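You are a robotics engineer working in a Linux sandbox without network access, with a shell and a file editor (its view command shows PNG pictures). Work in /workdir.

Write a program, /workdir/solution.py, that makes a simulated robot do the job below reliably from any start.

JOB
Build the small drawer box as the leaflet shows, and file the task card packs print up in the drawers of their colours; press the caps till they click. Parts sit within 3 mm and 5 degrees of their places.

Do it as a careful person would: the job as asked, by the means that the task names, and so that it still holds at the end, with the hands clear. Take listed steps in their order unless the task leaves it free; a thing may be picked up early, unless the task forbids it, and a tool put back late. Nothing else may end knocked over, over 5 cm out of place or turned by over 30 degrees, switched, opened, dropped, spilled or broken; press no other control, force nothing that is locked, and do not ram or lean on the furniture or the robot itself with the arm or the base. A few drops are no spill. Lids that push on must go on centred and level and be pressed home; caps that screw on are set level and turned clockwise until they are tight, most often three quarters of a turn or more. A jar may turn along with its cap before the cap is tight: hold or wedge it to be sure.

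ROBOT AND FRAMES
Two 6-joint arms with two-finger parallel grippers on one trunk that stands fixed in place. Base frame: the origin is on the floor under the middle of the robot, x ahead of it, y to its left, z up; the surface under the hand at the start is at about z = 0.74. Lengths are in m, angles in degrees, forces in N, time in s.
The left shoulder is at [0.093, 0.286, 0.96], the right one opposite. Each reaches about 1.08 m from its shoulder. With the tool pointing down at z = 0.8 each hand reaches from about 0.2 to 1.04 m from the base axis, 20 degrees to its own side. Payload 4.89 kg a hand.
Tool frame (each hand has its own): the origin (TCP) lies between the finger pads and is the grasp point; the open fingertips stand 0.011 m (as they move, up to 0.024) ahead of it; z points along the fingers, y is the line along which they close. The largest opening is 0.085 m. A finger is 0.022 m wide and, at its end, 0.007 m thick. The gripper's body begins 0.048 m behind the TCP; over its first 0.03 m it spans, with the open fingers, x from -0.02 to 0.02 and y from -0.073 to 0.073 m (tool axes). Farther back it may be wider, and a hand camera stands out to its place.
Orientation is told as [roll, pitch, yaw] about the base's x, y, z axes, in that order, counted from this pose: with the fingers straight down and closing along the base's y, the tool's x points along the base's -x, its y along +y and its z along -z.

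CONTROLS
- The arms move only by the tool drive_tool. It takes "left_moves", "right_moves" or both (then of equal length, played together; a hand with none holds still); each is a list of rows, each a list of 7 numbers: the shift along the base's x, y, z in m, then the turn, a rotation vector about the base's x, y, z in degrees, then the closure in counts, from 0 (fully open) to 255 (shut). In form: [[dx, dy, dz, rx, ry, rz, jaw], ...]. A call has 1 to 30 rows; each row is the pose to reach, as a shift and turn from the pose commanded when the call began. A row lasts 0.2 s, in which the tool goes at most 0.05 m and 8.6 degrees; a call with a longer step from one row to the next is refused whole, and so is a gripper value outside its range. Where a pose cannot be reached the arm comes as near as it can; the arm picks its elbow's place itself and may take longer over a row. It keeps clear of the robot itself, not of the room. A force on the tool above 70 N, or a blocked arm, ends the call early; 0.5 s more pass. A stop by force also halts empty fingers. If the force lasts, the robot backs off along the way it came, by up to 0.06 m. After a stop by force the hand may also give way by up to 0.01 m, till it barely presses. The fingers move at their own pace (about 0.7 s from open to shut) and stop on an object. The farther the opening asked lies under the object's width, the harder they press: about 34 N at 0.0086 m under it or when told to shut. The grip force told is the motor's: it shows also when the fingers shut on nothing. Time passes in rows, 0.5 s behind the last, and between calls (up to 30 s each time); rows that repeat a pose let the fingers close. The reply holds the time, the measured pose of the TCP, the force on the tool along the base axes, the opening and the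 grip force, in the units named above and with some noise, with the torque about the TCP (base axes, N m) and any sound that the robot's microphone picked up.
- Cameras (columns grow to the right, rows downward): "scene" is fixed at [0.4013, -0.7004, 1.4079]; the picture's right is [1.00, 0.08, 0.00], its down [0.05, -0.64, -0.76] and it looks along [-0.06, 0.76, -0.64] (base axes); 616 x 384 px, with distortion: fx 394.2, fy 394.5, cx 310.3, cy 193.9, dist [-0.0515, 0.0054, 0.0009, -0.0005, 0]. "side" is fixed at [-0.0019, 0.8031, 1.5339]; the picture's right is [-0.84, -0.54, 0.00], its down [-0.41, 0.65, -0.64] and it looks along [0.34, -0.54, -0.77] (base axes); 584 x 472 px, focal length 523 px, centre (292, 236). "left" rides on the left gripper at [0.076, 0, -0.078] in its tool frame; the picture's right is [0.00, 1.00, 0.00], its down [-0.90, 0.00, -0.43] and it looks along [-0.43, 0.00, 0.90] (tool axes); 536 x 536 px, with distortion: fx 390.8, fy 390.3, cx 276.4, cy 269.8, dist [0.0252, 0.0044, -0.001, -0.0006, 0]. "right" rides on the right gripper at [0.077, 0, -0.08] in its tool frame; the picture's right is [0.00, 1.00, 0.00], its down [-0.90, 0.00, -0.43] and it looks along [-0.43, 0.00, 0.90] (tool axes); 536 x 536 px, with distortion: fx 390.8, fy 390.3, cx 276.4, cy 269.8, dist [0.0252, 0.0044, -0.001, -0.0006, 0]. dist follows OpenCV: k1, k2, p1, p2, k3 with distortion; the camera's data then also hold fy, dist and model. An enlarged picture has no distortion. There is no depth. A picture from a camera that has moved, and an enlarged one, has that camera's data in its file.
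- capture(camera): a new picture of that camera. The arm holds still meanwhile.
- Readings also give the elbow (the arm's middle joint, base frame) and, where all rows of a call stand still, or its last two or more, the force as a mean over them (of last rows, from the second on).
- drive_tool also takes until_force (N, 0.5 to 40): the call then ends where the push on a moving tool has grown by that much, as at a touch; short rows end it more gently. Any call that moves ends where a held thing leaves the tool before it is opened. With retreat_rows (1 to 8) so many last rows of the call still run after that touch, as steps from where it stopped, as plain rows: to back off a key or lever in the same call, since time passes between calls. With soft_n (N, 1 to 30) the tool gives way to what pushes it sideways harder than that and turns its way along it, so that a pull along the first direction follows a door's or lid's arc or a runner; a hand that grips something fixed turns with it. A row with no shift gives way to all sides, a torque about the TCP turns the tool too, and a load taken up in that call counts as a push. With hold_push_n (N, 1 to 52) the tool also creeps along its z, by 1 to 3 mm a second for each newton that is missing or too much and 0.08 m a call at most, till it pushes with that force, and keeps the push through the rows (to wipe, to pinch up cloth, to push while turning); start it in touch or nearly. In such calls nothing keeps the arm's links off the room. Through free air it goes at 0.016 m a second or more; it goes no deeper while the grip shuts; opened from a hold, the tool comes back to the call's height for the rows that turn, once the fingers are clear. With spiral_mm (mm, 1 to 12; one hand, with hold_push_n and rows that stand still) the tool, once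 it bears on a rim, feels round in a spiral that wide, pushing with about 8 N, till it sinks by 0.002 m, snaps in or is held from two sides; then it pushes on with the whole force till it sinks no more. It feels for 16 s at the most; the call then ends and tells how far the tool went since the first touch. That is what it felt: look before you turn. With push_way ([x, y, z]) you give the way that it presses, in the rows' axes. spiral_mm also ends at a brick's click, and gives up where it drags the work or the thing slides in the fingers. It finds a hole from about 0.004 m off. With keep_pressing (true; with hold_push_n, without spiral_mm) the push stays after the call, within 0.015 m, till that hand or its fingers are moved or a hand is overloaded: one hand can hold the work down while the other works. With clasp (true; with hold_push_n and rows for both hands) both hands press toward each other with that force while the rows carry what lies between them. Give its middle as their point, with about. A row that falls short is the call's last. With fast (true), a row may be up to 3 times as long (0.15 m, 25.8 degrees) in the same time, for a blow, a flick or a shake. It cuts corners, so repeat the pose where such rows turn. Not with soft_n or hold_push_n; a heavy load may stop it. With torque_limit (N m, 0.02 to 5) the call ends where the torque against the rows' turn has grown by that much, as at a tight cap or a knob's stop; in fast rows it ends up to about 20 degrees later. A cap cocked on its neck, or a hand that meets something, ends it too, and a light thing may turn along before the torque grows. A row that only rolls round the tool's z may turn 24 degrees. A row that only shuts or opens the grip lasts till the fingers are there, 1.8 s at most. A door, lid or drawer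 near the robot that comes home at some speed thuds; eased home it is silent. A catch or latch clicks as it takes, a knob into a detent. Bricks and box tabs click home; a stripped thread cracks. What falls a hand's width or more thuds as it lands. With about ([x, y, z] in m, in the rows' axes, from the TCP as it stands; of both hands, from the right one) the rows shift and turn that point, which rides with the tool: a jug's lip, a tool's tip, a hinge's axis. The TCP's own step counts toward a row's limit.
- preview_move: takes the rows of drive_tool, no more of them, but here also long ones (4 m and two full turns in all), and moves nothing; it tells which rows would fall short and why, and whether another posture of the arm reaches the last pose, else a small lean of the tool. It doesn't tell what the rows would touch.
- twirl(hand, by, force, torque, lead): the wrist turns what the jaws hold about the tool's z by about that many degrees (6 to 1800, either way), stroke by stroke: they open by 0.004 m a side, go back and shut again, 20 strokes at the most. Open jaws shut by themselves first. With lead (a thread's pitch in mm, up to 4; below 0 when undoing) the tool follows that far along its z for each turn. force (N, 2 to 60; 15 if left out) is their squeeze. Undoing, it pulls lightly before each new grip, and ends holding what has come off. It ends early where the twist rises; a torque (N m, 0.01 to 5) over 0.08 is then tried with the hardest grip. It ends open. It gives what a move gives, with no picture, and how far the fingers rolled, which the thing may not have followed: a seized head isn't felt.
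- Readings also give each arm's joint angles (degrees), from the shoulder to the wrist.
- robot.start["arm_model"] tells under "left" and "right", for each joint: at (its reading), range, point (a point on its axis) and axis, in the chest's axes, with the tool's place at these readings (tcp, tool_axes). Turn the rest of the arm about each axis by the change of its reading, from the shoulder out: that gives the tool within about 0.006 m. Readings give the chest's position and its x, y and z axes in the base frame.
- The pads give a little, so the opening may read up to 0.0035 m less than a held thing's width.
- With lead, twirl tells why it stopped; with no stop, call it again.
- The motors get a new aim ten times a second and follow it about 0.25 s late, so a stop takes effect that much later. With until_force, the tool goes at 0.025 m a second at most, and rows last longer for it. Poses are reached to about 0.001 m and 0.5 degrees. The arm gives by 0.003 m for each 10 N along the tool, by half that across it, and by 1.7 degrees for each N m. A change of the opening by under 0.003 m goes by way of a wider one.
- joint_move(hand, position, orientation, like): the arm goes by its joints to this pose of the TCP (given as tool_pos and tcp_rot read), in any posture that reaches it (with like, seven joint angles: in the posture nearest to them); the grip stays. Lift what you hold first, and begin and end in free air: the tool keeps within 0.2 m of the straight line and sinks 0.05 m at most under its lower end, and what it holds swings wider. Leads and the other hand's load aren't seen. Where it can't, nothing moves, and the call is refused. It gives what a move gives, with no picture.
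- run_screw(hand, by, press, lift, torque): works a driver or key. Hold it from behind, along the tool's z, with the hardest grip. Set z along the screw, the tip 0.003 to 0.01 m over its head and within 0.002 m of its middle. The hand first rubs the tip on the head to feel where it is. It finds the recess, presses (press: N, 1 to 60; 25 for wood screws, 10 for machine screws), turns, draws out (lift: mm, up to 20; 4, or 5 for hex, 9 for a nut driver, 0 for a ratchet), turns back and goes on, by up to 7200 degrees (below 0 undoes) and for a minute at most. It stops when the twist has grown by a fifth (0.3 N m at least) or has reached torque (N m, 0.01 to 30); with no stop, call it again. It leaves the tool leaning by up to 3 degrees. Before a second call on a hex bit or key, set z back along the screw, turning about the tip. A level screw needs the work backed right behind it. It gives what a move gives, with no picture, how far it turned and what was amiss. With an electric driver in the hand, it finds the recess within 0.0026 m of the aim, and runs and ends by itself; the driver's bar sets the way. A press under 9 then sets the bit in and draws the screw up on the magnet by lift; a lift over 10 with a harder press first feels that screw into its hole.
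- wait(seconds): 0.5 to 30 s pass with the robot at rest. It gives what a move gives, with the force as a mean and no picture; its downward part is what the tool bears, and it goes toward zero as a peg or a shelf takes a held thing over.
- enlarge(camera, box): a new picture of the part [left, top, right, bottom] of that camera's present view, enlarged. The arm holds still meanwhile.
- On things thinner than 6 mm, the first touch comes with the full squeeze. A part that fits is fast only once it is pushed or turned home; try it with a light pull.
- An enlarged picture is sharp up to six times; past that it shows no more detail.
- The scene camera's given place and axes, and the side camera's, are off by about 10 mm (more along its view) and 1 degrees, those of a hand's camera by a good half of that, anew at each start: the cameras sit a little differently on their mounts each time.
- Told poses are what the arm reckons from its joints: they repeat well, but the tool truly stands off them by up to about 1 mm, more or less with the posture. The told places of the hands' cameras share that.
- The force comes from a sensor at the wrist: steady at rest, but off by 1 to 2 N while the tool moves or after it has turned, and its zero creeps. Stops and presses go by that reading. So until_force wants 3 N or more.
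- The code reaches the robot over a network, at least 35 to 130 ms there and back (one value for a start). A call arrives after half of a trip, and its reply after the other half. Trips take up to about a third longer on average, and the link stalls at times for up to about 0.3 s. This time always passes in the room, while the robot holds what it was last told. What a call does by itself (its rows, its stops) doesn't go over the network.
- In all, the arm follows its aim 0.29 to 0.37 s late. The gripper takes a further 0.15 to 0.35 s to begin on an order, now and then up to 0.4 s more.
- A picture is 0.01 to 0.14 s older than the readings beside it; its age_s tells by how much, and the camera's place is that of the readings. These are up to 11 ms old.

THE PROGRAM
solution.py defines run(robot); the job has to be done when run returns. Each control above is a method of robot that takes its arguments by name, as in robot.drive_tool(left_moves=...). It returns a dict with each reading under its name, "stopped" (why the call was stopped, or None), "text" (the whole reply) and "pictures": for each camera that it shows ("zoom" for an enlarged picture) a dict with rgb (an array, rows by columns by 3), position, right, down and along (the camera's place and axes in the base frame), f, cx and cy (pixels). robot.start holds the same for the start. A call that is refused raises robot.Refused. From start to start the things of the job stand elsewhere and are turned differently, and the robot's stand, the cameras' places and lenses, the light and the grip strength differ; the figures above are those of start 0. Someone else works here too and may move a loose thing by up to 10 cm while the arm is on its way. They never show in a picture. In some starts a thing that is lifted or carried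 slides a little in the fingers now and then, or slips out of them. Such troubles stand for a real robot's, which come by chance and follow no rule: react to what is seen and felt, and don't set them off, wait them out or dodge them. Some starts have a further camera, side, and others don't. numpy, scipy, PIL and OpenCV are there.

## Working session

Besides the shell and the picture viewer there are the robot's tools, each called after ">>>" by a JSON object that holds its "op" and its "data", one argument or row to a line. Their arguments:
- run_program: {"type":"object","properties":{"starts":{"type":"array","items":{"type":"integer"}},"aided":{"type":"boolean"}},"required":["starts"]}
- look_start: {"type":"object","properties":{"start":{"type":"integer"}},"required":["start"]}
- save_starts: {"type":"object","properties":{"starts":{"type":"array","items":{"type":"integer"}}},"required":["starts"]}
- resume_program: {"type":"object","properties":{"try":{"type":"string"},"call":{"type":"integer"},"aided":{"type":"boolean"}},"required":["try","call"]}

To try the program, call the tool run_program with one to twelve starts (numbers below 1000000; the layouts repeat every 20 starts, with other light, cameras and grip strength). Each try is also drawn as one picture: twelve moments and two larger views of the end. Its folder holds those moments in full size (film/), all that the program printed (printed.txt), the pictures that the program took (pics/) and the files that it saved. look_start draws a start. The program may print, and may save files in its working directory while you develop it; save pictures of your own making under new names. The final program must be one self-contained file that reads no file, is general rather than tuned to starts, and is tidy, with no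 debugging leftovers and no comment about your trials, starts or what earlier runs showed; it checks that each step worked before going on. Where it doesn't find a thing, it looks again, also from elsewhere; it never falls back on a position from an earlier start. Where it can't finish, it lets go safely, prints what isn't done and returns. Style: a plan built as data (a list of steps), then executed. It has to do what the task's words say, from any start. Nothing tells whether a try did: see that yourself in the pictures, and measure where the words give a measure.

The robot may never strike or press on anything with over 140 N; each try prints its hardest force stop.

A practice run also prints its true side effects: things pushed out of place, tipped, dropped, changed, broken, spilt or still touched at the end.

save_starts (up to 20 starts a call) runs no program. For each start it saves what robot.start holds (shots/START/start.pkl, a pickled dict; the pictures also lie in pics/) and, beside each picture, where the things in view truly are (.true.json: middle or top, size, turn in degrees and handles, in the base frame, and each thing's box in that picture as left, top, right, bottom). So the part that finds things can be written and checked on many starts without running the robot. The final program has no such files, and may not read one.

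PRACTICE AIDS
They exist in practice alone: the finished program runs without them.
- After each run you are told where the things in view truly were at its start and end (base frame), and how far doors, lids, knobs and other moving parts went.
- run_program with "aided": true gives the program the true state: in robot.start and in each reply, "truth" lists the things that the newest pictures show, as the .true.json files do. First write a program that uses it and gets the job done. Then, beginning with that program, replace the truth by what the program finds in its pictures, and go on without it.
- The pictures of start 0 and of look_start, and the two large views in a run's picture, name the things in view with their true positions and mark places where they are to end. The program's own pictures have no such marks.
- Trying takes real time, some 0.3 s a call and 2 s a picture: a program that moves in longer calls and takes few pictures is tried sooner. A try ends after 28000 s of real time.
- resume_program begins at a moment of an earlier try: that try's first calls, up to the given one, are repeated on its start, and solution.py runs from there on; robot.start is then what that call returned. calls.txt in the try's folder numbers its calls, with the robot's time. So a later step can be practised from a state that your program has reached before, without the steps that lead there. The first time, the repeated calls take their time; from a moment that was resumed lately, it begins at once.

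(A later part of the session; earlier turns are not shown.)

```bash
cd /workdir; cat src/c_parts.py src/d_find.py
```

```text
# ---------------------------------------------------------------- parts
# Each part has its origin under its middle; x runs across the box and y to its back.

TABLE = 740.0
COLOURS = ("green", "yellow", "pink", "blue")
SIDES = (1, -1)


def patch(x, y, z, step=6.0):
    """Points that fill a level rectangle."""
    low, high = box(x, y, 0)
    spans = [np.linspace(a, b, int(np.ceil((b - a) / step)) + 1) for a, b in zip(low[:2], high[:2])]
    return np.array(list(itertools.product(*spans, [z])))


def loop(points, z):
    return [((*a, z), (*b, z)) for a, b in zip(points, points[1:] + points[:1])]


def border(x, y, z):
    return edges(box(x, y, (z, z)))


def short_edges(*solids):
    return [(a, b) for a, b in edges(*solids) if np.linalg.norm(np.subtract(a, b)) < 4]


def dots(lines, spacing=10.0):
    return Shape([], lines, spacing).points


def mirrored(items, axis=0):
    return [*items, *(np.multiply(item, 1 - 2 * np.eye(3)[axis]) for item in items)]


@dataclass(eq=False)
class Kind:
    """A kind of part.

    pattern lists (tint, whether it is there, points); twins are the turns that the pattern can't tell apart,
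    and the part itself is the same again after a yaw by period.
    """
    name: str
    shape: Shape
    pattern: list
    twins: tuple = ()
    period: int = 360
    grips: list = field(default_factory=list)

    def __post_init__(self):
        self.bounds = np.array([self.shape.solids[:, 0].min(axis=0), self.shape.solids[:, 1].max(axis=0)])
        self.middle = self.bounds.mean(axis=0)
        self.radius = np.linalg.norm(self.bounds[1] - self.middle)

    def tipped(self, tip):
        """The pose of the part at rest on the origin after it has rolled this far about its y."""
        points = apply(turn(y=tip), corners(self.bounds))
        return shift(-points[:, 0].mean(), 0, -points[:, 2].min()) @ turn(y=tip)


FLOOR, POST_TOP, PIN_TOP = 12.0, 141.5, 156.0
PINS = [(58.75 * x, 42.5 * y) for y in SIDES for x in SIDES]
FRONT_POST = [(53.5, -46), (64, -46), (64, -34), (61, -34), (61, -39), (56.5, -39), (56.5, -34), (53.5, -34)]
BACK_POST = [(53.5, 34), (56.5, 34), (56.5, 39), (61, 39), (61, 34), (64, 34), (64, 54), (53.5, 54),
             (53.5, 49.75), (58.5, 49.75), (58.5, 45.25), (53.5, 45.25)]
POSTS = mirrored([box((53.5, 64), span, (FLOOR, POST_TOP)) for span in ((-46, -34), (34, 54))])
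BASE = box(70, 60, (0, FLOOR))
FRAME = Kind("frame", Shape(
    [BASE, *POSTS, *(box((x - 2.5, x + 2.5), (y - 2.5, y + 2.5), (POST_TOP, PIN_TOP)) for x, y in PINS)],
    [*edges(BASE), *border(45, (-58.1, -48.9), FLOOR + 0.2), *(line for line in edges(*POSTS) if line[0][2] != line[1][2]),
     *mirrored(loop(FRONT_POST, POST_TOP) + loop(BACK_POST, POST_TOP)) * 3,
     *(line for x, y in PINS for line in ring(x, y, PIN_TOP, 1.6))]),
    [("navy", True, patch(64, (-42, 54), 10, 12)), ("white", True, patch(40, (-54, -53), 10)),
     ("navy", False, dots(border(77, 67, 7), 15))])

RUNNERS = [box((-10.25, -5.25), 43, (z - 3, z)) for z in (33, 66, 99)]
SIDE_SOLIDS = [box(1.75, 38.3, (0, 129)), box((-5.25, -1.75), 33.25, (0, 129)), *RUNNERS]
SIDE = Kind("side panel", Shape(SIDE_SOLIDS, edges(*SIDE_SOLIDS) + short_edges(*SIDE_SOLIDS[:2]) * 6),
            [*(("navy", True, patch((-2, -2), 31, z)) for z in (125, 112)),
             ("navy", False, np.vstack([patch((-2, -2), (44, 50), 125), patch((-2, -2), (-44, -50), 125)])),
             ("navy", False, np.vstack([patch((x, x), 30, 133) for x in (-11, 7)]))], (turn(z=180),))

BACK_SOLID = box(57.75, 1.75, (0, 129))
BACK = Kind("back panel", Shape([BACK_SOLID], edges(BACK_SOLID) + short_edges(BACK_SOLID) * 12),
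            [*(("navy", True, patch(53, 0, z)) for z in (125, 112)),
             ("navy", False, np.vstack(mirrored([patch((63, 69), 0, 125)]))),
             ("navy", False, np.vstack([patch(50, (y, y), 133) for y in (-8, 8)]))], period=180)

RIM = 28.0
WALLS = [*mirrored([box((50, 52.5), 43.75, (0, RIM))]), box(52.5, (41.25, 43.75), (0, RIM)), box(52.5, (-43.75, -40.75), (0, RIM))]
KNOB_LINES = [*mirrored([((7, -58, 14), (7, -52.5, 14)), ((3.8, -51, 14), (3.8, -44.5, 14))]),
              *(apply(shift(0, y, 14) @ turn(x=90), line) for y in (-61.25, -51.75) for line in ring(0, 0, 0, 6.8)[:6])]
DRAWER = Kind("drawer", Shape(
    [*WALLS, box(52.5, 43.75, (0, 4)), box(1.25, 43.75, (0, 17)), box(4.5, (-61.25, -51.75), (9.5, 18.5))],
    [*edges(box(52.5, 43.75, (0, RIM))), *border(49.75, (-40.75, 41.25), RIM), *mirrored([((1.25, -40, 17), (1.25, 40, 17))]),
     *KNOB_LINES * 2]),
    [("strong", True, dots(border(46, 37, 22) + border(20, 15, 22))), ("strong", False, dots(border(60, 51, 16)))], (turn(z=180),))

PACK = Kind("pack", Shape([box(20, 35, (0, 18))], edges(box(20, 35, (0, 18))) + mirrored([((-20, 7, 18), (20, 7, 18))], 1), 2),
            [("strong", True, patch(16, 4, 18)), *(("pale", True, part) for part in mirrored([patch(16, (12, 31), 18)], 1)),
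             ("strong", False, dots(border(27, 14, 18), 6))])

LID = box(70, 56, (0, 5))
PLATE = Kind("top plate", Shape(
    [LID, box(30, 6, (19, 26)), *mirrored([box((22, 30), 5.5, (5, 19))])],
    [*edges(LID), *border(30, 6, 26), *(line for x, y in PINS for line in ring(x, y, 5, 3.9))]),
    [("navy", True, np.vstack(mirrored([patch(64, (18, 50), 4, 12)], 1))), ("metal", True, patch(25, 2, 26)),
     ("navy", False, dots(border(76, 62, 4), 15))], period=180)

CAP_RINGS = [ring(0, 0, z, radius, 32) for z, radius in ((0, 8), (12, 8), (15, 5))]
CAP = Kind("cap", Shape(
    [box(5.6, 5.6, (0, 12)), box(7.4, 3, (0, 12)), box(3, 7.4, (0, 12)), box(3.5, 3.5, (0, 15))],
    ring(0, 0, 0, 3.3, 16) + ring(0, 0, 15, 5, 16), 1.5,
    [*CAP_RINGS[0], *CAP_RINGS[1], *((a, b) for low, high in zip(CAP_RINGS, CAP_RINGS[1:]) for (a, _), (b, _) in zip(low, high))]),
    [("black", True, patch(4, 4, 9, 4)), ("black", False, dots(ring(0, 0, 9, 14, 16)))],
    (turn(), turn(y=180), *(turn(z=yaw) @ turn(y=90) for yaw in range(0, 360, 30))), 30)

LEAFLET = Kind("leaflet", Shape([box(213, (0, 345), (-260, 0))], []), [])
LEAFLET_PLAN_VIEW = patch((61, 141), (22, 82), 0)


@dataclass(eq=False)
class Grip:
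    """The tool's pose on a part, the part's width there and the opening to come with."""
    pose: np.ndarray
    width: float
    opening: int
    cost: float = 0.0


def grips(spots, yaws, width, opening, leans=(0, -12, 12, -25, 25), cost=0.0):
    """Grips whose fingertips end at these spots; those that lean by 45 degrees or more serve to turn a part over."""
    return [Grip(tool_pose(x, y, z, yaw, lean) @ shift(z=-fingertip(width) - abs(lean) % 45 / 12),
                 width, opening, cost + abs(lean) / 6)
            for x, y, z in spots for yaw in yaws for lean in leans]


ACROSS, ALONG = (90, -90), (0, 180)
FRAME.grips = grips([(59 * side, y, 111) for side in SIDES for y in (-40, 44)], ACROSS, 10.4, 34, (0,))
SIDE.grips = grips([(-1.75, 0, 106)], ACROSS, 7, 26, (0, -15, 15))
BACK.grips = grips([(0, 0, 104)], ALONG, 3.5, 24, (0, -15, 15))
FRONT_GRIPS = grips([(x, -42.25, 8) for x in (-23, 23)], ALONG, 3, 22)
DRAWER.grips = (grips([(0, -2, 7)], ACROSS, 2.5, 22, (0, -12, 12, -22, 22)) + FRONT_GRIPS
                + grips([(x, 42.4, 8) for x in (-23, 23)], ALONG, 2.5, 22, cost=3))
PACK.grips = (grips([(0, -13, 10)], ACROSS, 40, 56) + grips([(0, y, 10) for y in (-22, -13, 0, 15)], ACROSS, 40, 48, cost=4)
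              + grips([(0, 0, 10)], ALONG, 70, 84, cost=6) + grips([(0, 0, 9)], ALONG, 70, 84, (-45, 45, -135, 135), cost=6))
PLATE.grips = grips([(0, 0, 11)], ALONG, 12, 36)
CAP.grips = (grips([(0, 0, 4)], range(0, 360, 30), 16, 32, (0, -15, 15, -28, 28))
             + grips([(-1.2, 0, 4.5), (2, 0, 6)], ALONG, 16, 32, (-45, 45, -135, 135), cost=6))
PUSH = tool_pose(0, -43.75, 14.5, -90, 27) @ shift(-11, 0, -fingertip(36))


# ---------------------------------------------------------------- finding parts

CHART_CORNER, CHART_SIZE, CELL = np.array([120.0, -760.0]), (420, 760), 2.0
HUES = {"green": (120, 40, 0.27), "yellow": (47, 14, 0.53), "pink": (341, 25, 0.28), "blue": (210, 13, 0.36)}


def table_colour(views):
    """The colour that the grey table has in these views."""
    pixels = np.vstack([view.tone[view.open_area() > 0][::7] for view in views])
    light = pixels.max(axis=1)
    pixels = pixels[(light > np.percentile(light, 35)) & (light < 250)]
    casts, cast = np.log(pixels[:, ::2] + 1) - np.log(pixels[:, 1:2] + 1), np.zeros(2)
    for radius in (0.2, 0.12, 0.08, 0.05, 0.05):
        near = np.linalg.norm(casts - cast, axis=1) < radius
        cast = np.median(casts[near], axis=0)
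    return np.median(pixels[near], axis=0)


def tinted(view, tint, colour=None):
    """A mask of the pixels that have this tint."""
    hue, strength, light = view.shades
    navy = (np.abs(hue - 230) < 14) & (strength > 0.24) & (light < 0.95)
    if tint == "navy":
        return navy
    if tint == "white":
        return (strength < 0.2) & (light > 0.6)
    if tint == "metal":
        return (strength < 0.22) & (light > 0.25)
    if tint == "wood":
        return (np.abs(hue - 38) < 9) & (strength > 0.2) & (strength < 0.5) & (light > 0.3)
    if tint == "black":
        span = int(36 * view.focal[0] / (view.eye[2] - TABLE))
        ground = cv2.morphologyEx(light, cv2.MORPH_CLOSE, np.ones((span, span), np.uint8))
        return (light < np.minimum(0.62, 0.66 * ground)) & (light * strength < 0.11) & ~navy
    middle, width, least = HUES[colour]
    if tint == "strong":
        return (np.abs(wrap(hue - middle)) < width) & (strength > least) & (light > 0.06) & ~(navy & (hue > 219))
    return (np.abs(wrap(hue - middle)) < width + 15) & (strength > 0.04) & (strength < least) & (light > 0.45)


def chart(views, tint, colour, z):
    """A map of the level z: the share of the views that show this tint there."""
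    cells = np.float32([[0, 0], [40, 0], [0, 40], [40, 40]])
    total = np.zeros((*CHART_SIZE[::-1], 2), np.float32)
    for view in views:
        near = cells + np.float32((view.at_height(view.size / 2, z)[:2] - CHART_CORNER) / CELL)
        pixels = view.project(np.c_[CHART_CORNER + near * CELL, np.full(4, z)])
        layers = np.dstack([view.steepness * tinted(view, tint, colour), view.steepness])
        total += cv2.warpPerspective(layers, cv2.getPerspectiveTransform(np.float32(pixels), near), CHART_SIZE)
    return cv2.GaussianBlur(total[..., 0] / (total[..., 1] + 0.01), (0, 0), 0.6)


def search(kind, colour, views, floor=TABLE + 3):
    """Where this kind's pattern shows on the table: (likeness, pose), the best first."""
    charts = {key: chart(views, key[0], colour, floor + key[1]) for key in {(tint, points[0, 2]) for tint, _, points in kind.pattern}}

    def likeness(places):
        shares = {True: [], False: []}
        for tint, there, points in kind.pattern:
            spots = (points[:, 0] + 1j * points[:, 1]) * np.exp(1j * np.radians(places[:, 2:]))
            cells = (np.dstack([spots.real, spots.imag]) + places[:, None, :2] - CHART_CORNER) / CELL
            shares[there].append(sample(charts[tint, points[0, 2]], cells).mean(axis=1))
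        return (np.min(shares[True], axis=0) + np.mean(shares[True], axis=0)) / 2 - np.mean(shares[False], axis=0)

    chance = np.random.default_rng(0)
    tint, _, points = kind.pattern[0]
    seeds = np.argwhere(charts[tint, points[0, 2]] > 0.4)[:, ::-1] * CELL + CHART_CORNER
    if not len(seeds):
        return []
    places = np.c_[chance.choice(seeds, 30000), chance.uniform(-180, 180, 30000)]
    places = places[np.argsort(-likeness(places))]
    found, apart = [], max(14, 0.4 * min(kind.bounds[1, :2] - kind.bounds[0, :2]))
    while len(places) and len(found) < (30 if kind is CAP else 12):
        place = places[0]
        for size in (4, 3, 2, 1, 0.5):
            tries = np.vstack([place, place + size * chance.normal(size=(200, 3))])
            scores = likeness(tries)
            place = tries[scores.argmax()]
        places = places[1:][np.linalg.norm(places[1:, :2] - place[:2], axis=1) > apart]
        found.append((scores.max(), level(*place[:2], floor, place[2])))
    found.sort(key=lambda entry: -entry[0])
    return [entry for k, entry in enumerate(found) if all(distance(entry[1], pose) > apart for _, pose in found[:k])]


def clearest(kind, pose, views, count=4):
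    """The views that show this place best."""
    points = apply(pose, corners(kind.bounds))
    shares = [np.mean(cv2.remap(view.steepness, np.float32(view.project(points)[None]), None, cv2.INTER_NEAREST) ** 0.15)
              for view in views]
    return [views[k] for k in np.argsort(shares)[::-1][:count] if shares[k] > 0.3]


def title_lead(pose, views):
    """How much more ink a pack shows at its title end than at the other."""
    def ink(points):
        lights = [sample(view.tone, view.project(apply(pose, points))[None]).sum(axis=2) for view in views]
        return np.median([light.std() / light.mean() for light in lights])

    title, foot = mirrored([patch(15, (20, 30), 18, 0.5)], 1)
    return ink(title) - ink(foot)


def settle(kind, guess, views, others):
    """The best fit of a part that lies about there."""
    views = clearest(kind, guess, views)
    spin = {SIDE: (1.5, 1.5, 3), BACK: (1.5, 1.5, 3), FRAME: (1, 1, 3), CAP: (1 + 8 * abs(guess[2, 0]), 1, 0)}
    return fit(kind.shape, guess, views, (3, 3, 3, *spin.get(kind, (3, 3, 3))), others, axes=shift(*kind.middle))


def identify(kind, guess, views, others):
    """The best fit of a part that lies about there, whichever way round."""
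    found, middle = settle(kind, guess, views, others), level(*apply(guess, kind.middle), yaw_of(guess))
    rivals = [settle(kind, middle @ twin @ shift(*-kind.middle), views, others) for twin in kind.twins]
    found = max([found, *rivals], key=lambda other: other.support + 0.03 * (other is found))
    views = clearest(kind, guess, views)
    if kind is PACK and views and title_lead(found.pose, views) < 0:
        found.pose = found.pose @ turn(z=180)
    return found


def agreement(thing, pose, views, others):
    """The share of the thing's visible pattern that has the right tint."""
    hits = []
    for view, (tint, there, points) in itertools.product(views, thing.kind.pattern):
        if there:
            points = apply(pose, points)
            pixels = np.round(view.project(points)).astype(int).clip(0, view.size - 1)
            seen = view.open_area()[pixels[:, 1], pixels[:, 0]] > 0
            for shape, place in others:
                seen &= ~shape.hides(place, view.eye, points)
            hits += list(tinted(view, tint, thing.colour)[pixels[seen, 1], pixels[seen, 0]])
    return np.mean(hits) if len(hits) > 5 else 1.0


def convincing(thing, found, views, others):
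    if found.support > 0.8 and found.evidence > 40:
        return True
    return found.support > 0.55 and (bool(thing.carrier) or agreement(thing, found.pose, views, others) > 0.5)
```

```bash
cd /workdir; cat src/e_bench.py
```

```text
# ---------------------------------------------------------------- the bench

# Where each camera stands to see the whole table: x, y to its own side, z, yaw and lean.
SURVEY = ((370, 410, 1210, 0, 25), (620, 420, 1220, 0, 25), (500, 300, 1180, -60, 10), (640, 190, 1230, 0, 28),
          (400, 160, 1200, 0, 25), (360, 170, 1200, 0, -8), (400, 50, 1200, 0, -5))
HOVER, SAFE = 65.0, 1040.0


@dataclass(eq=False)
class Thing:
    """A part or a fixture; its offset counts from what carries it, else from the base.

    bound holds the carrier and the seat that it was last brought to.
    """
    kind: Kind
    colour: str = None
    offset: np.ndarray = None
    carrier: object = None
    lost: bool = True
    bound: tuple = None

    @property
    def name(self):
        return f"{self.colour} {self.kind.name}" if self.colour else self.kind.name

    @property
    def pose(self):
        return self.carrier.pose @ self.offset if self.carrier else self.offset

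    def put(self, pose, carrier=None):
        self.offset, self.carrier, self.lost = inverse(carrier.pose) @ pose if carrier else pose, carrier, False

    def rides_on(self, other):
        return self is other or self.carrier is other or isinstance(self.carrier, Thing) and self.carrier.rides_on(other)

    def hull(self, margin=0.0):
        return apply(self.pose, corners(self.kind.bounds + [[-margin], [margin]]))

    def distances(self, points):
        """How far each point is from this thing; below zero inside it."""
        solids = self.kind.bounds[None] if self.kind in (DRAWER, CAP) else self.kind.shape.solids
        beyond = np.abs(apply(inverse(self.pose), points)[:, None] - solids.mean(axis=1)) - (solids[:, 1] - solids[:, 0]) / 2
        return (np.linalg.norm(beyond.clip(0), axis=2) + beyond.max(axis=2).clip(None, 0)).min(axis=1)


def lies_at(thing, pose, slack=2.6, swing=4.5):
    error = inverse(pose) @ thing.pose
    twist = 0 if thing.kind is CAP else wrap(yaw_of(error), thing.kind.period)
    return (np.linalg.norm(apply(error, thing.kind.middle) - thing.kind.middle) < slack
            and np.hypot(tilt_of(error), twist) < swing)


def fixture(name, solid, pose):
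    return Thing(Kind(name, Shape([solid], []), []), offset=pose, lost=False)


def find_leaflet(spots, views):
    """The leaflet on its stand: the widest steep plane that these spots lie in."""
    spots = spots[(np.abs(spots[:, 2] - TABLE - 180) < 145) & (np.abs(spots[:, 1] - 80) < 450)]
    sparse = spots[np.unique(np.round(spots / 20), axis=0, return_index=True)[1]]
    best = []
    for a, b, c in np.random.default_rng(0).choice(sparse, (3000, 3)) if len(sparse) else []:
        normal = unit(np.cross(b - a, c - a))
        near = sparse[np.abs((sparse - a) @ normal) < 4]
        if 0.3 < abs(normal[2]) < 0.7 and len(near) > len(best):
            best = near
    if len(best) < 10:
        raise Setback("the leaflet is not to be seen")
    normal = np.linalg.svd(best - best.mean(axis=0), full_matrices=False)[2][2]
    normal *= np.sign(normal[2])
    across = unit(np.cross([0, 0, 1], normal))
    pose = shift(*best.mean(axis=0))
    pose[:3, :3] = np.c_[across, np.cross(normal, across), normal]
    pose = pose @ shift(y=(TABLE - pose[2, 3]) / pose[2, 1])
    # The navy plan view in the bottom row tells where the sheet lies within its plane.
    offsets = np.arange(-180, 181, 4)
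    points = np.array([apply(pose @ shift(x), LEAFLET_PLAN_VIEW) for x in offsets])
    navy = sum(sample(np.float32(tinted(view, "navy") * view.open_area()), view.project(points)) for view in views)
    return Thing(LEAFLET, offset=pose @ shift(offsets[navy.mean(axis=1).argmax()]), lost=False)


def find_boards(views, middle):
    """The wooden boards that lie on the table round this point."""
    wood = np.uint8(chart(views, "wood", None, TABLE + 6) > 0.5)
    wood = cv2.morphologyEx(wood, cv2.MORPH_OPEN, np.ones((5, 5), np.uint8))
    count, labels = cv2.connectedComponents(cv2.dilate(wood, np.ones((5, 5), np.uint8)))
    boards = []
    for label in range(1, count):
        cells = np.argwhere((labels == label) & (wood > 0))[:, ::-1] * CELL + CHART_CORNER
        centre, size, yaw = cv2.minAreaRect(np.float32(cells))
        if len(cells) > 1500 and max(size) < 500 and np.linalg.norm(centre - middle) < 500:
            boards.append(fixture("board", box(size[0] / 2 + 1, size[1] / 2 + 1, (0, 6)), level(*centre, TABLE, yaw)))
    return boards


class Bench:
    """The two hands, and what is known of the things on the table."""

    def __init__(self, robot):
        self.hands = [Hand(robot, "left"), Hand(robot, "right")]
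        self.frame, self.plate, self.back = Thing(FRAME), Thing(PLATE), Thing(BACK)
        self.sides, self.caps = [Thing(SIDE) for _ in SIDES], [Thing(CAP) for _ in PINS]
        self.drawers = {colour: Thing(DRAWER, colour) for colour in COLOURS}
        self.packs = {colour: [Thing(PACK, colour) for _ in SIDES] for colour in COLOURS}
        self.parts = [self.plate, self.frame, self.back, *self.sides, *self.drawers.values(),
                      *itertools.chain(*self.packs.values()), *self.caps]
        self.boards, self.racks, self.leaflet, self.site, self.area = [], [], None, None, None
        self.tried = Counter()

    # -- room

    def around(self, *ignored):
        """Everything whose place is known, without these and what they carry."""
        return [thing for thing in (*self.parts, *self.boards, *self.racks, self.leaflet)
                if thing and thing.offset is not None and not any(thing.rides_on(other) for other in ignored if other)]

    def known(self):
        return [thing for thing in self.around(*self.boards, *self.racks) if not thing.lost]

    def screens(self, thing):
        """What may hide this thing from a camera."""
        return [(other.kind.shape, other.pose) for other in self.known() if other is not thing]

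    def gaps(self, points, *ignored):
        """How near these points come to each thing, where that is under 50 mm."""
        gaps = [50.0]
        for thing in self.around(*ignored):
            hull = thing.hull(50)
            near = points[((points > hull.min(axis=0)) & (points < hull.max(axis=0))).all(axis=1)]
            if len(near):
                gaps.append(thing.distances(near).min())
        return np.array(gaps)

    def path(self, hand, start, goal):
        """Poses that go up, over everything in the way and down to the goal; a load stays as low as it can."""
        def clearance(a, b):
            poses = between(raised(a, -a[2, 3]), raised(b, -b[2, 3]), 25, 9)
            points = np.vstack([part for pose in poses for part in (hand.body(pose, gap)[::2], apply(pose, load))])
            lowest = max(floor, TABLE + 25 - points[:, 2].min())
            return next((z for z in np.arange(lowest, 1200, 15) if self.gaps(points + [0, 0, z], hand).min() > margin), 1200)

        ends = start[2, 3], goal[2, 3]
        gap, margin, floor = (hand.gap, 14, min(ends)) if hand.load else (FULL_GAP, 30, max(ends))
        load = apply(hand.load.offset, skin(hand.load.kind.bounds, 12)) if hand.load else np.zeros((1, 3))
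        way = [start, *hand.swing(start, raised(goal, ends[0] - ends[1]))]
        heights = np.array([ends[0], *map(clearance, way, way[1:]), ends[1]])
        heights = np.minimum(np.maximum.accumulate(heights), np.maximum.accumulate(heights[::-1])[::-1])
        poses = [start]
        for pose, z in zip([*way[1:], goal], heights[1:]):
            if abs(z - poses[-1][2, 3]) > 0.1:
                corner = raised(poses[-1], z - poses[-1][2, 3])
                poses += [poses[-1], *between(poses[-1], corner, 45, 8), corner]
            poses.append(raised(pose, z - pose[2, 3]))
        return [*poses[1:], goal]

    def route(self, hand, goal):
        """Takes the hand to the goal, if need be by way of open air on its own side; gives whether it can."""
        poses = self.path(hand, hand.pose, goal)
        if not hand.follows(poses):
            via = tool_pose(450, 220 * hand.side, SAFE)
            poses = self.path(hand, hand.pose, via) + self.path(hand, via, goal)
            if not hand.follows(poses):
                return False
        hand.drive(poses)
        return True

    def make_way(self, hand):
        for other in sorted(self.hands, key=lambda other: other.pose[2, 3]):
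            if other is not hand and distance(other.pose, other.rest) > 30:
                self.route(other, other.rest)

    def travel(self, hand, goal):
        self.make_way(hand)
        if not self.route(hand, goal):
            raise Setback(f"the {hand.name} hand finds no way")

    # -- looking

    def peer(self, hand, pose):
        """Takes the open hand to a place to look from, if it can go there."""
        if self.gaps(hand.body(pose, FULL_GAP)).min() < 35:
            return False
        self.make_way(hand)
        hand.set_gap(FULL_GAP)
        return self.route(hand, pose)

    def look_at(self, thing, count=2, margin=15.0, hand=None):
        """Pictures of the thing and this much round it, from directions that differ."""
        middle, screens = apply(thing.pose, thing.kind.middle), self.screens(thing)
        marks = apply(thing.pose, skin(thing.kind.bounds, 30))
        options = []
        for arm, yaw, lean, far in itertools.product([hand] if hand else self.hands, range(0, 360, 30), (0, 12, 26, 40), (0, 70)):
            pose = tool_pose(*middle, yaw, lean) @ shift(*-arm.mount[:3, 3])
            back = (pose @ arm.mount)[:3, :3] @ [0, 0.12, -1]
            pose = shift(*back * (max(1.7 * (thing.kind.radius + margin) + 70, (SAFE - pose[2, 3]) / back[2]) + far)) @ pose
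            if arm.reaches(pose) and abs(arm.wrist(pose)) < 125:
                eye = (pose @ arm.mount)[:3, 3]
                hidden = np.mean(np.any([shape.hides(place, eye, marks) for shape, place in screens] or [[0]], axis=0))
                cost = 10 * hidden + far / 90 + np.linalg.norm(middle[:2] - arm.base) / 150
                options.append((cost, arm, pose, unit(eye - middle)))
        views, ways = [], []
        while options and len(views) < count:
            options.sort(key=lambda o: o[0] + angle(o[1].pose, o[2]) / 90 + sum(
                12 * max(0, 0.6 - np.linalg.norm(o[3] - way)) + 3 * (o[1] is not view.hand) for way, view in zip(ways, views)))
            _, arm, pose, way = options.pop(0)
            if self.peer(arm, pose):
                views.append(arm.look(thing.hull(margin)))
                ways.append(way)
        return views

    def confirm(self, thing, views, method=settle):
        """Whether the views show the thing about where it is thought to be; if so, its place is put right."""
        found = method(thing.kind, thing.pose, views, self.screens(thing))
        good = convincing(thing, found, views, self.screens(thing))
        if good:
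            thing.put(found.pose, thing.carrier)
        return good

    def spot(self, things, views):
        """Looks for lost things of one sort in these views, and once more at each doubtful place."""
        def taken(pose):
            points = apply(pose, [kind.middle, [0, 0, 5]])
            return any(other.distances(points).min() < 3 or np.linalg.norm(points[0] - apply(other.pose, other.kind.middle)) < 14
                       for other in self.known())

        def remoteness(pose):
            return min([distance(pose, other.pose) for other in self.parts if not other.lost], default=0) / 1500

        kind, colour = things[0].kind, things[0].colour
        candidates = [(likeness - remoteness(pose), pose) for likeness, pose in search(kind, colour, views)]
        candidates = sorted((entry for entry in candidates if entry[0] > 0.3 and not taken(entry[1])), key=lambda entry: -entry[0])
        fits = [(likeness, identify(kind, pose, views, self.screens(None))) for likeness, pose in candidates[:2 * len(things) + 1]]
        for likeness, found in sorted(fits, key=lambda entry: -entry[0] - entry[1].support):
            thing = next((thing for thing in things if thing.lost), None)
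            if thing and likeness + found.support > 0.9 and not taken(found.pose):
                candidate = Thing(kind, colour, found.pose)
                if likeness < (0.72 if kind is CAP else 0.55) or found.support < 0.7 or tilt_of(found.pose) > 45:
                    nearer = self.look_at(candidate)
                    found = identify(kind, found.pose, nearer, self.screens(None))
                    if not convincing(candidate, found, nearer, self.screens(None)):
                        continue
                thing.put(found.pose)
        return not any(thing.lost for thing in things)

    def overview(self, hand):
        """Pictures of this hand's half of the table, each time from slightly other places."""
        aside = 25 * wrap(self.tried[hand], 3)
        self.tried[hand] += 1
        poses = [tool_pose(x + aside, y * hand.side + 40 + aside, z, yaw * hand.side, lean) for x, y, z, yaw, lean in SURVEY]
        return [hand.look() for pose in poses if self.peer(hand, pose @ shift(*-CAMERA_MOUNT[:3, 3]))]

    def find_again(self, thing):
        """Finds a thing that is not where it was: in its seat, round that place or anywhere on the table."""
        place = Thing(thing.kind, offset=level(*thing.pose[:2, 3], TABLE))
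        if thing.bound:
            seated = Thing(thing.kind, thing.colour, thing.bound[1], thing.bound[0])
            if distance(seated.pose, raised(place.pose, seated.pose[2, 3] - TABLE)) < 60:
                found = identify(thing.kind, seated.pose, self.look_at(seated), self.screens(thing))
                if found.support > 0.8:
                    thing.put(found.pose, seated.carrier)
                    return
        thing.put(thing.pose)
        thing.lost = True
        if self.spot([thing], self.look_at(place, 3, max(30, 170 - thing.kind.radius))):
            return
        if not self.spot([thing], [view for hand in self.hands for view in self.overview(hand)]):
            raise Setback(f"the {thing.name} is not to be seen")

    # -- handling

    def choose(self, thing, goals, holds):
        """The hand, grip and goal that leave the most room at both ends."""
        def crowding(hand, tool, opening):
            points = hand.body(tool, opening)
            gaps = self.gaps(points, thing)
            return np.inf if min(gaps.min(), points[:, 2].min() - TABLE + 1) < 0.5 else np.sum((12 - gaps).clip(0) ** 2) / 10

        def suits(hand, tool):
            return tilt_of(tool @ DOWN) < 52 and hand.reaches(tool) and hand.reaches(raised(tool, HOVER))

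        options = []
        for grip, hand in itertools.product(holds, self.hands):
            tool = thing.pose @ grip.pose
            cost = grip.cost + 2 * self.tried[thing, grip] ** 2 + crowding(hand, tool, grip.opening) if suits(hand, tool) else np.inf
            for goal in goals if cost < np.inf else []:
                end = goal @ grip.pose
                if suits(hand, end):
                    effort = (abs(hand.wrist(tool)) + 2 * abs(hand.wrist(end))) / 120 + np.linalg.norm(tool[:2, 3] - hand.base) / 100
                    options.append([cost + effort, False, hand, grip, goal])
        while options:
            options.sort(key=lambda option: option[0])
            cost, complete, hand, grip, goal = options.pop(0)
            tool, end = thing.pose @ grip.pose, goal @ grip.pose
            if not complete:
                options.append([cost + crowding(hand, end, min(grip.width + 8, FULL_GAP)), True, hand, grip, goal])
            elif cost < np.inf:
                self.make_way(hand)
                if hand.follows(hand.swing(hand.pose, tool)[::-3][::-1] + hand.swing(tool, end)[::-3][::-1]):
                    return hand, grip, goal
        return None

    def approach(self, thing, hand, grip):
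        """Brings the open fingers round the thing; gives whether it is still there between them."""
        hand.set_gap(FULL_GAP)
        self.travel(hand, raised(thing.pose @ grip.pose, HOVER))
        thought = thing.pose
        if not self.confirm(thing, [hand.look(thing.hull(12))], identify):
            return False
        if not lies_at(thing, thought, 15, 15):
            raise Setback(f"the {thing.name} lies otherwise than it seemed")
        tool = thing.pose @ grip.pose
        hand.grip(grip.opening)
        hand.move(raised(tool, thing.hull()[:, 2].max() + 35 - tool[2, 3]), rest=0)
        hand.move(tool, step=10, until_force=8)
        if distance(hand.pose, tool) < 2.5 and self.stays(thing, hand.look()):
            return True
        hand.rise(HOVER)
        return False

    def stays(self, thing, view):
        found = fit(thing.kind.shape, thing.pose, [view], (2, 2, 1, 1, 1, 2), self.screens(thing))
        return found.support > 0.65 and distance(found.pose, thing.pose) < 3.5

    def take(self, thing, goals, holds):
        """Grips the thing so that it can go to one of the goals; gives the hand and that goal, if there are such."""
        choice = self.choose(thing, goals, holds)
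        if not choice:
            return None
        hand, grip, goal = choice
        self.tried[thing, grip] += 1
        if not self.approach(thing, hand, grip):
            self.lose(thing, "is not where it was seen")
        hand.grip(0)
        if abs(hand.gap - grip.width + 1) > 3.5:
            hand.grip(grip.opening)
            hand.rise(HOVER)
            self.lose(thing, "is not between the fingers")
        seen = apply(inverse(hand.pose), (thing.pose @ grip.pose)[:3, 3])
        thing.put(hand.pose @ shift(seen[0]) @ inverse(grip.pose), hand)
        hand.load, hand.source = thing, hand.pose
        return hand, goal

    def lose(self, thing, why):
        thing.lost = True
        raise Setback(f"the {thing.name} {why}")

    def check_load(self, hand, view):
        """Measures how the held thing sits in the fingers, also where it has slid between them."""
        def measure(slide):
            return fit(thing.kind.shape, thing.pose @ pads @ slide @ inverse(pads), [view], (2, 0.4, 2, 0.7, 3, 0.7),
                       self.screens(thing), axes=pads @ inverse(slide))

        thing = hand.load
        pads = inverse(thing.offset) @ shift(z=15)
        found = measure(np.eye(4))
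        if found.support < 0.85:
            slides = [shift(x, 0, z) @ turn(y=tip) for x in range(-30, 31, 6) for z in (0, 7) for tip in (-10, 0, 10)]
            found = max([found, *map(measure, slides)], key=lambda other: other.evidence + 10 * (other is found))
        if found.support < 0.6:
            raise Setback(f"the {thing.name} does not sit in the fingers as it should")
        thing.put(found.pose, hand)

    def release(self, hand, carrier=None, wider=14.0):
        thing, hand.load = hand.load, None
        thing.put(thing.pose, carrier)
        hand.grip(min(hand.gap + wider, FULL_GAP))
```

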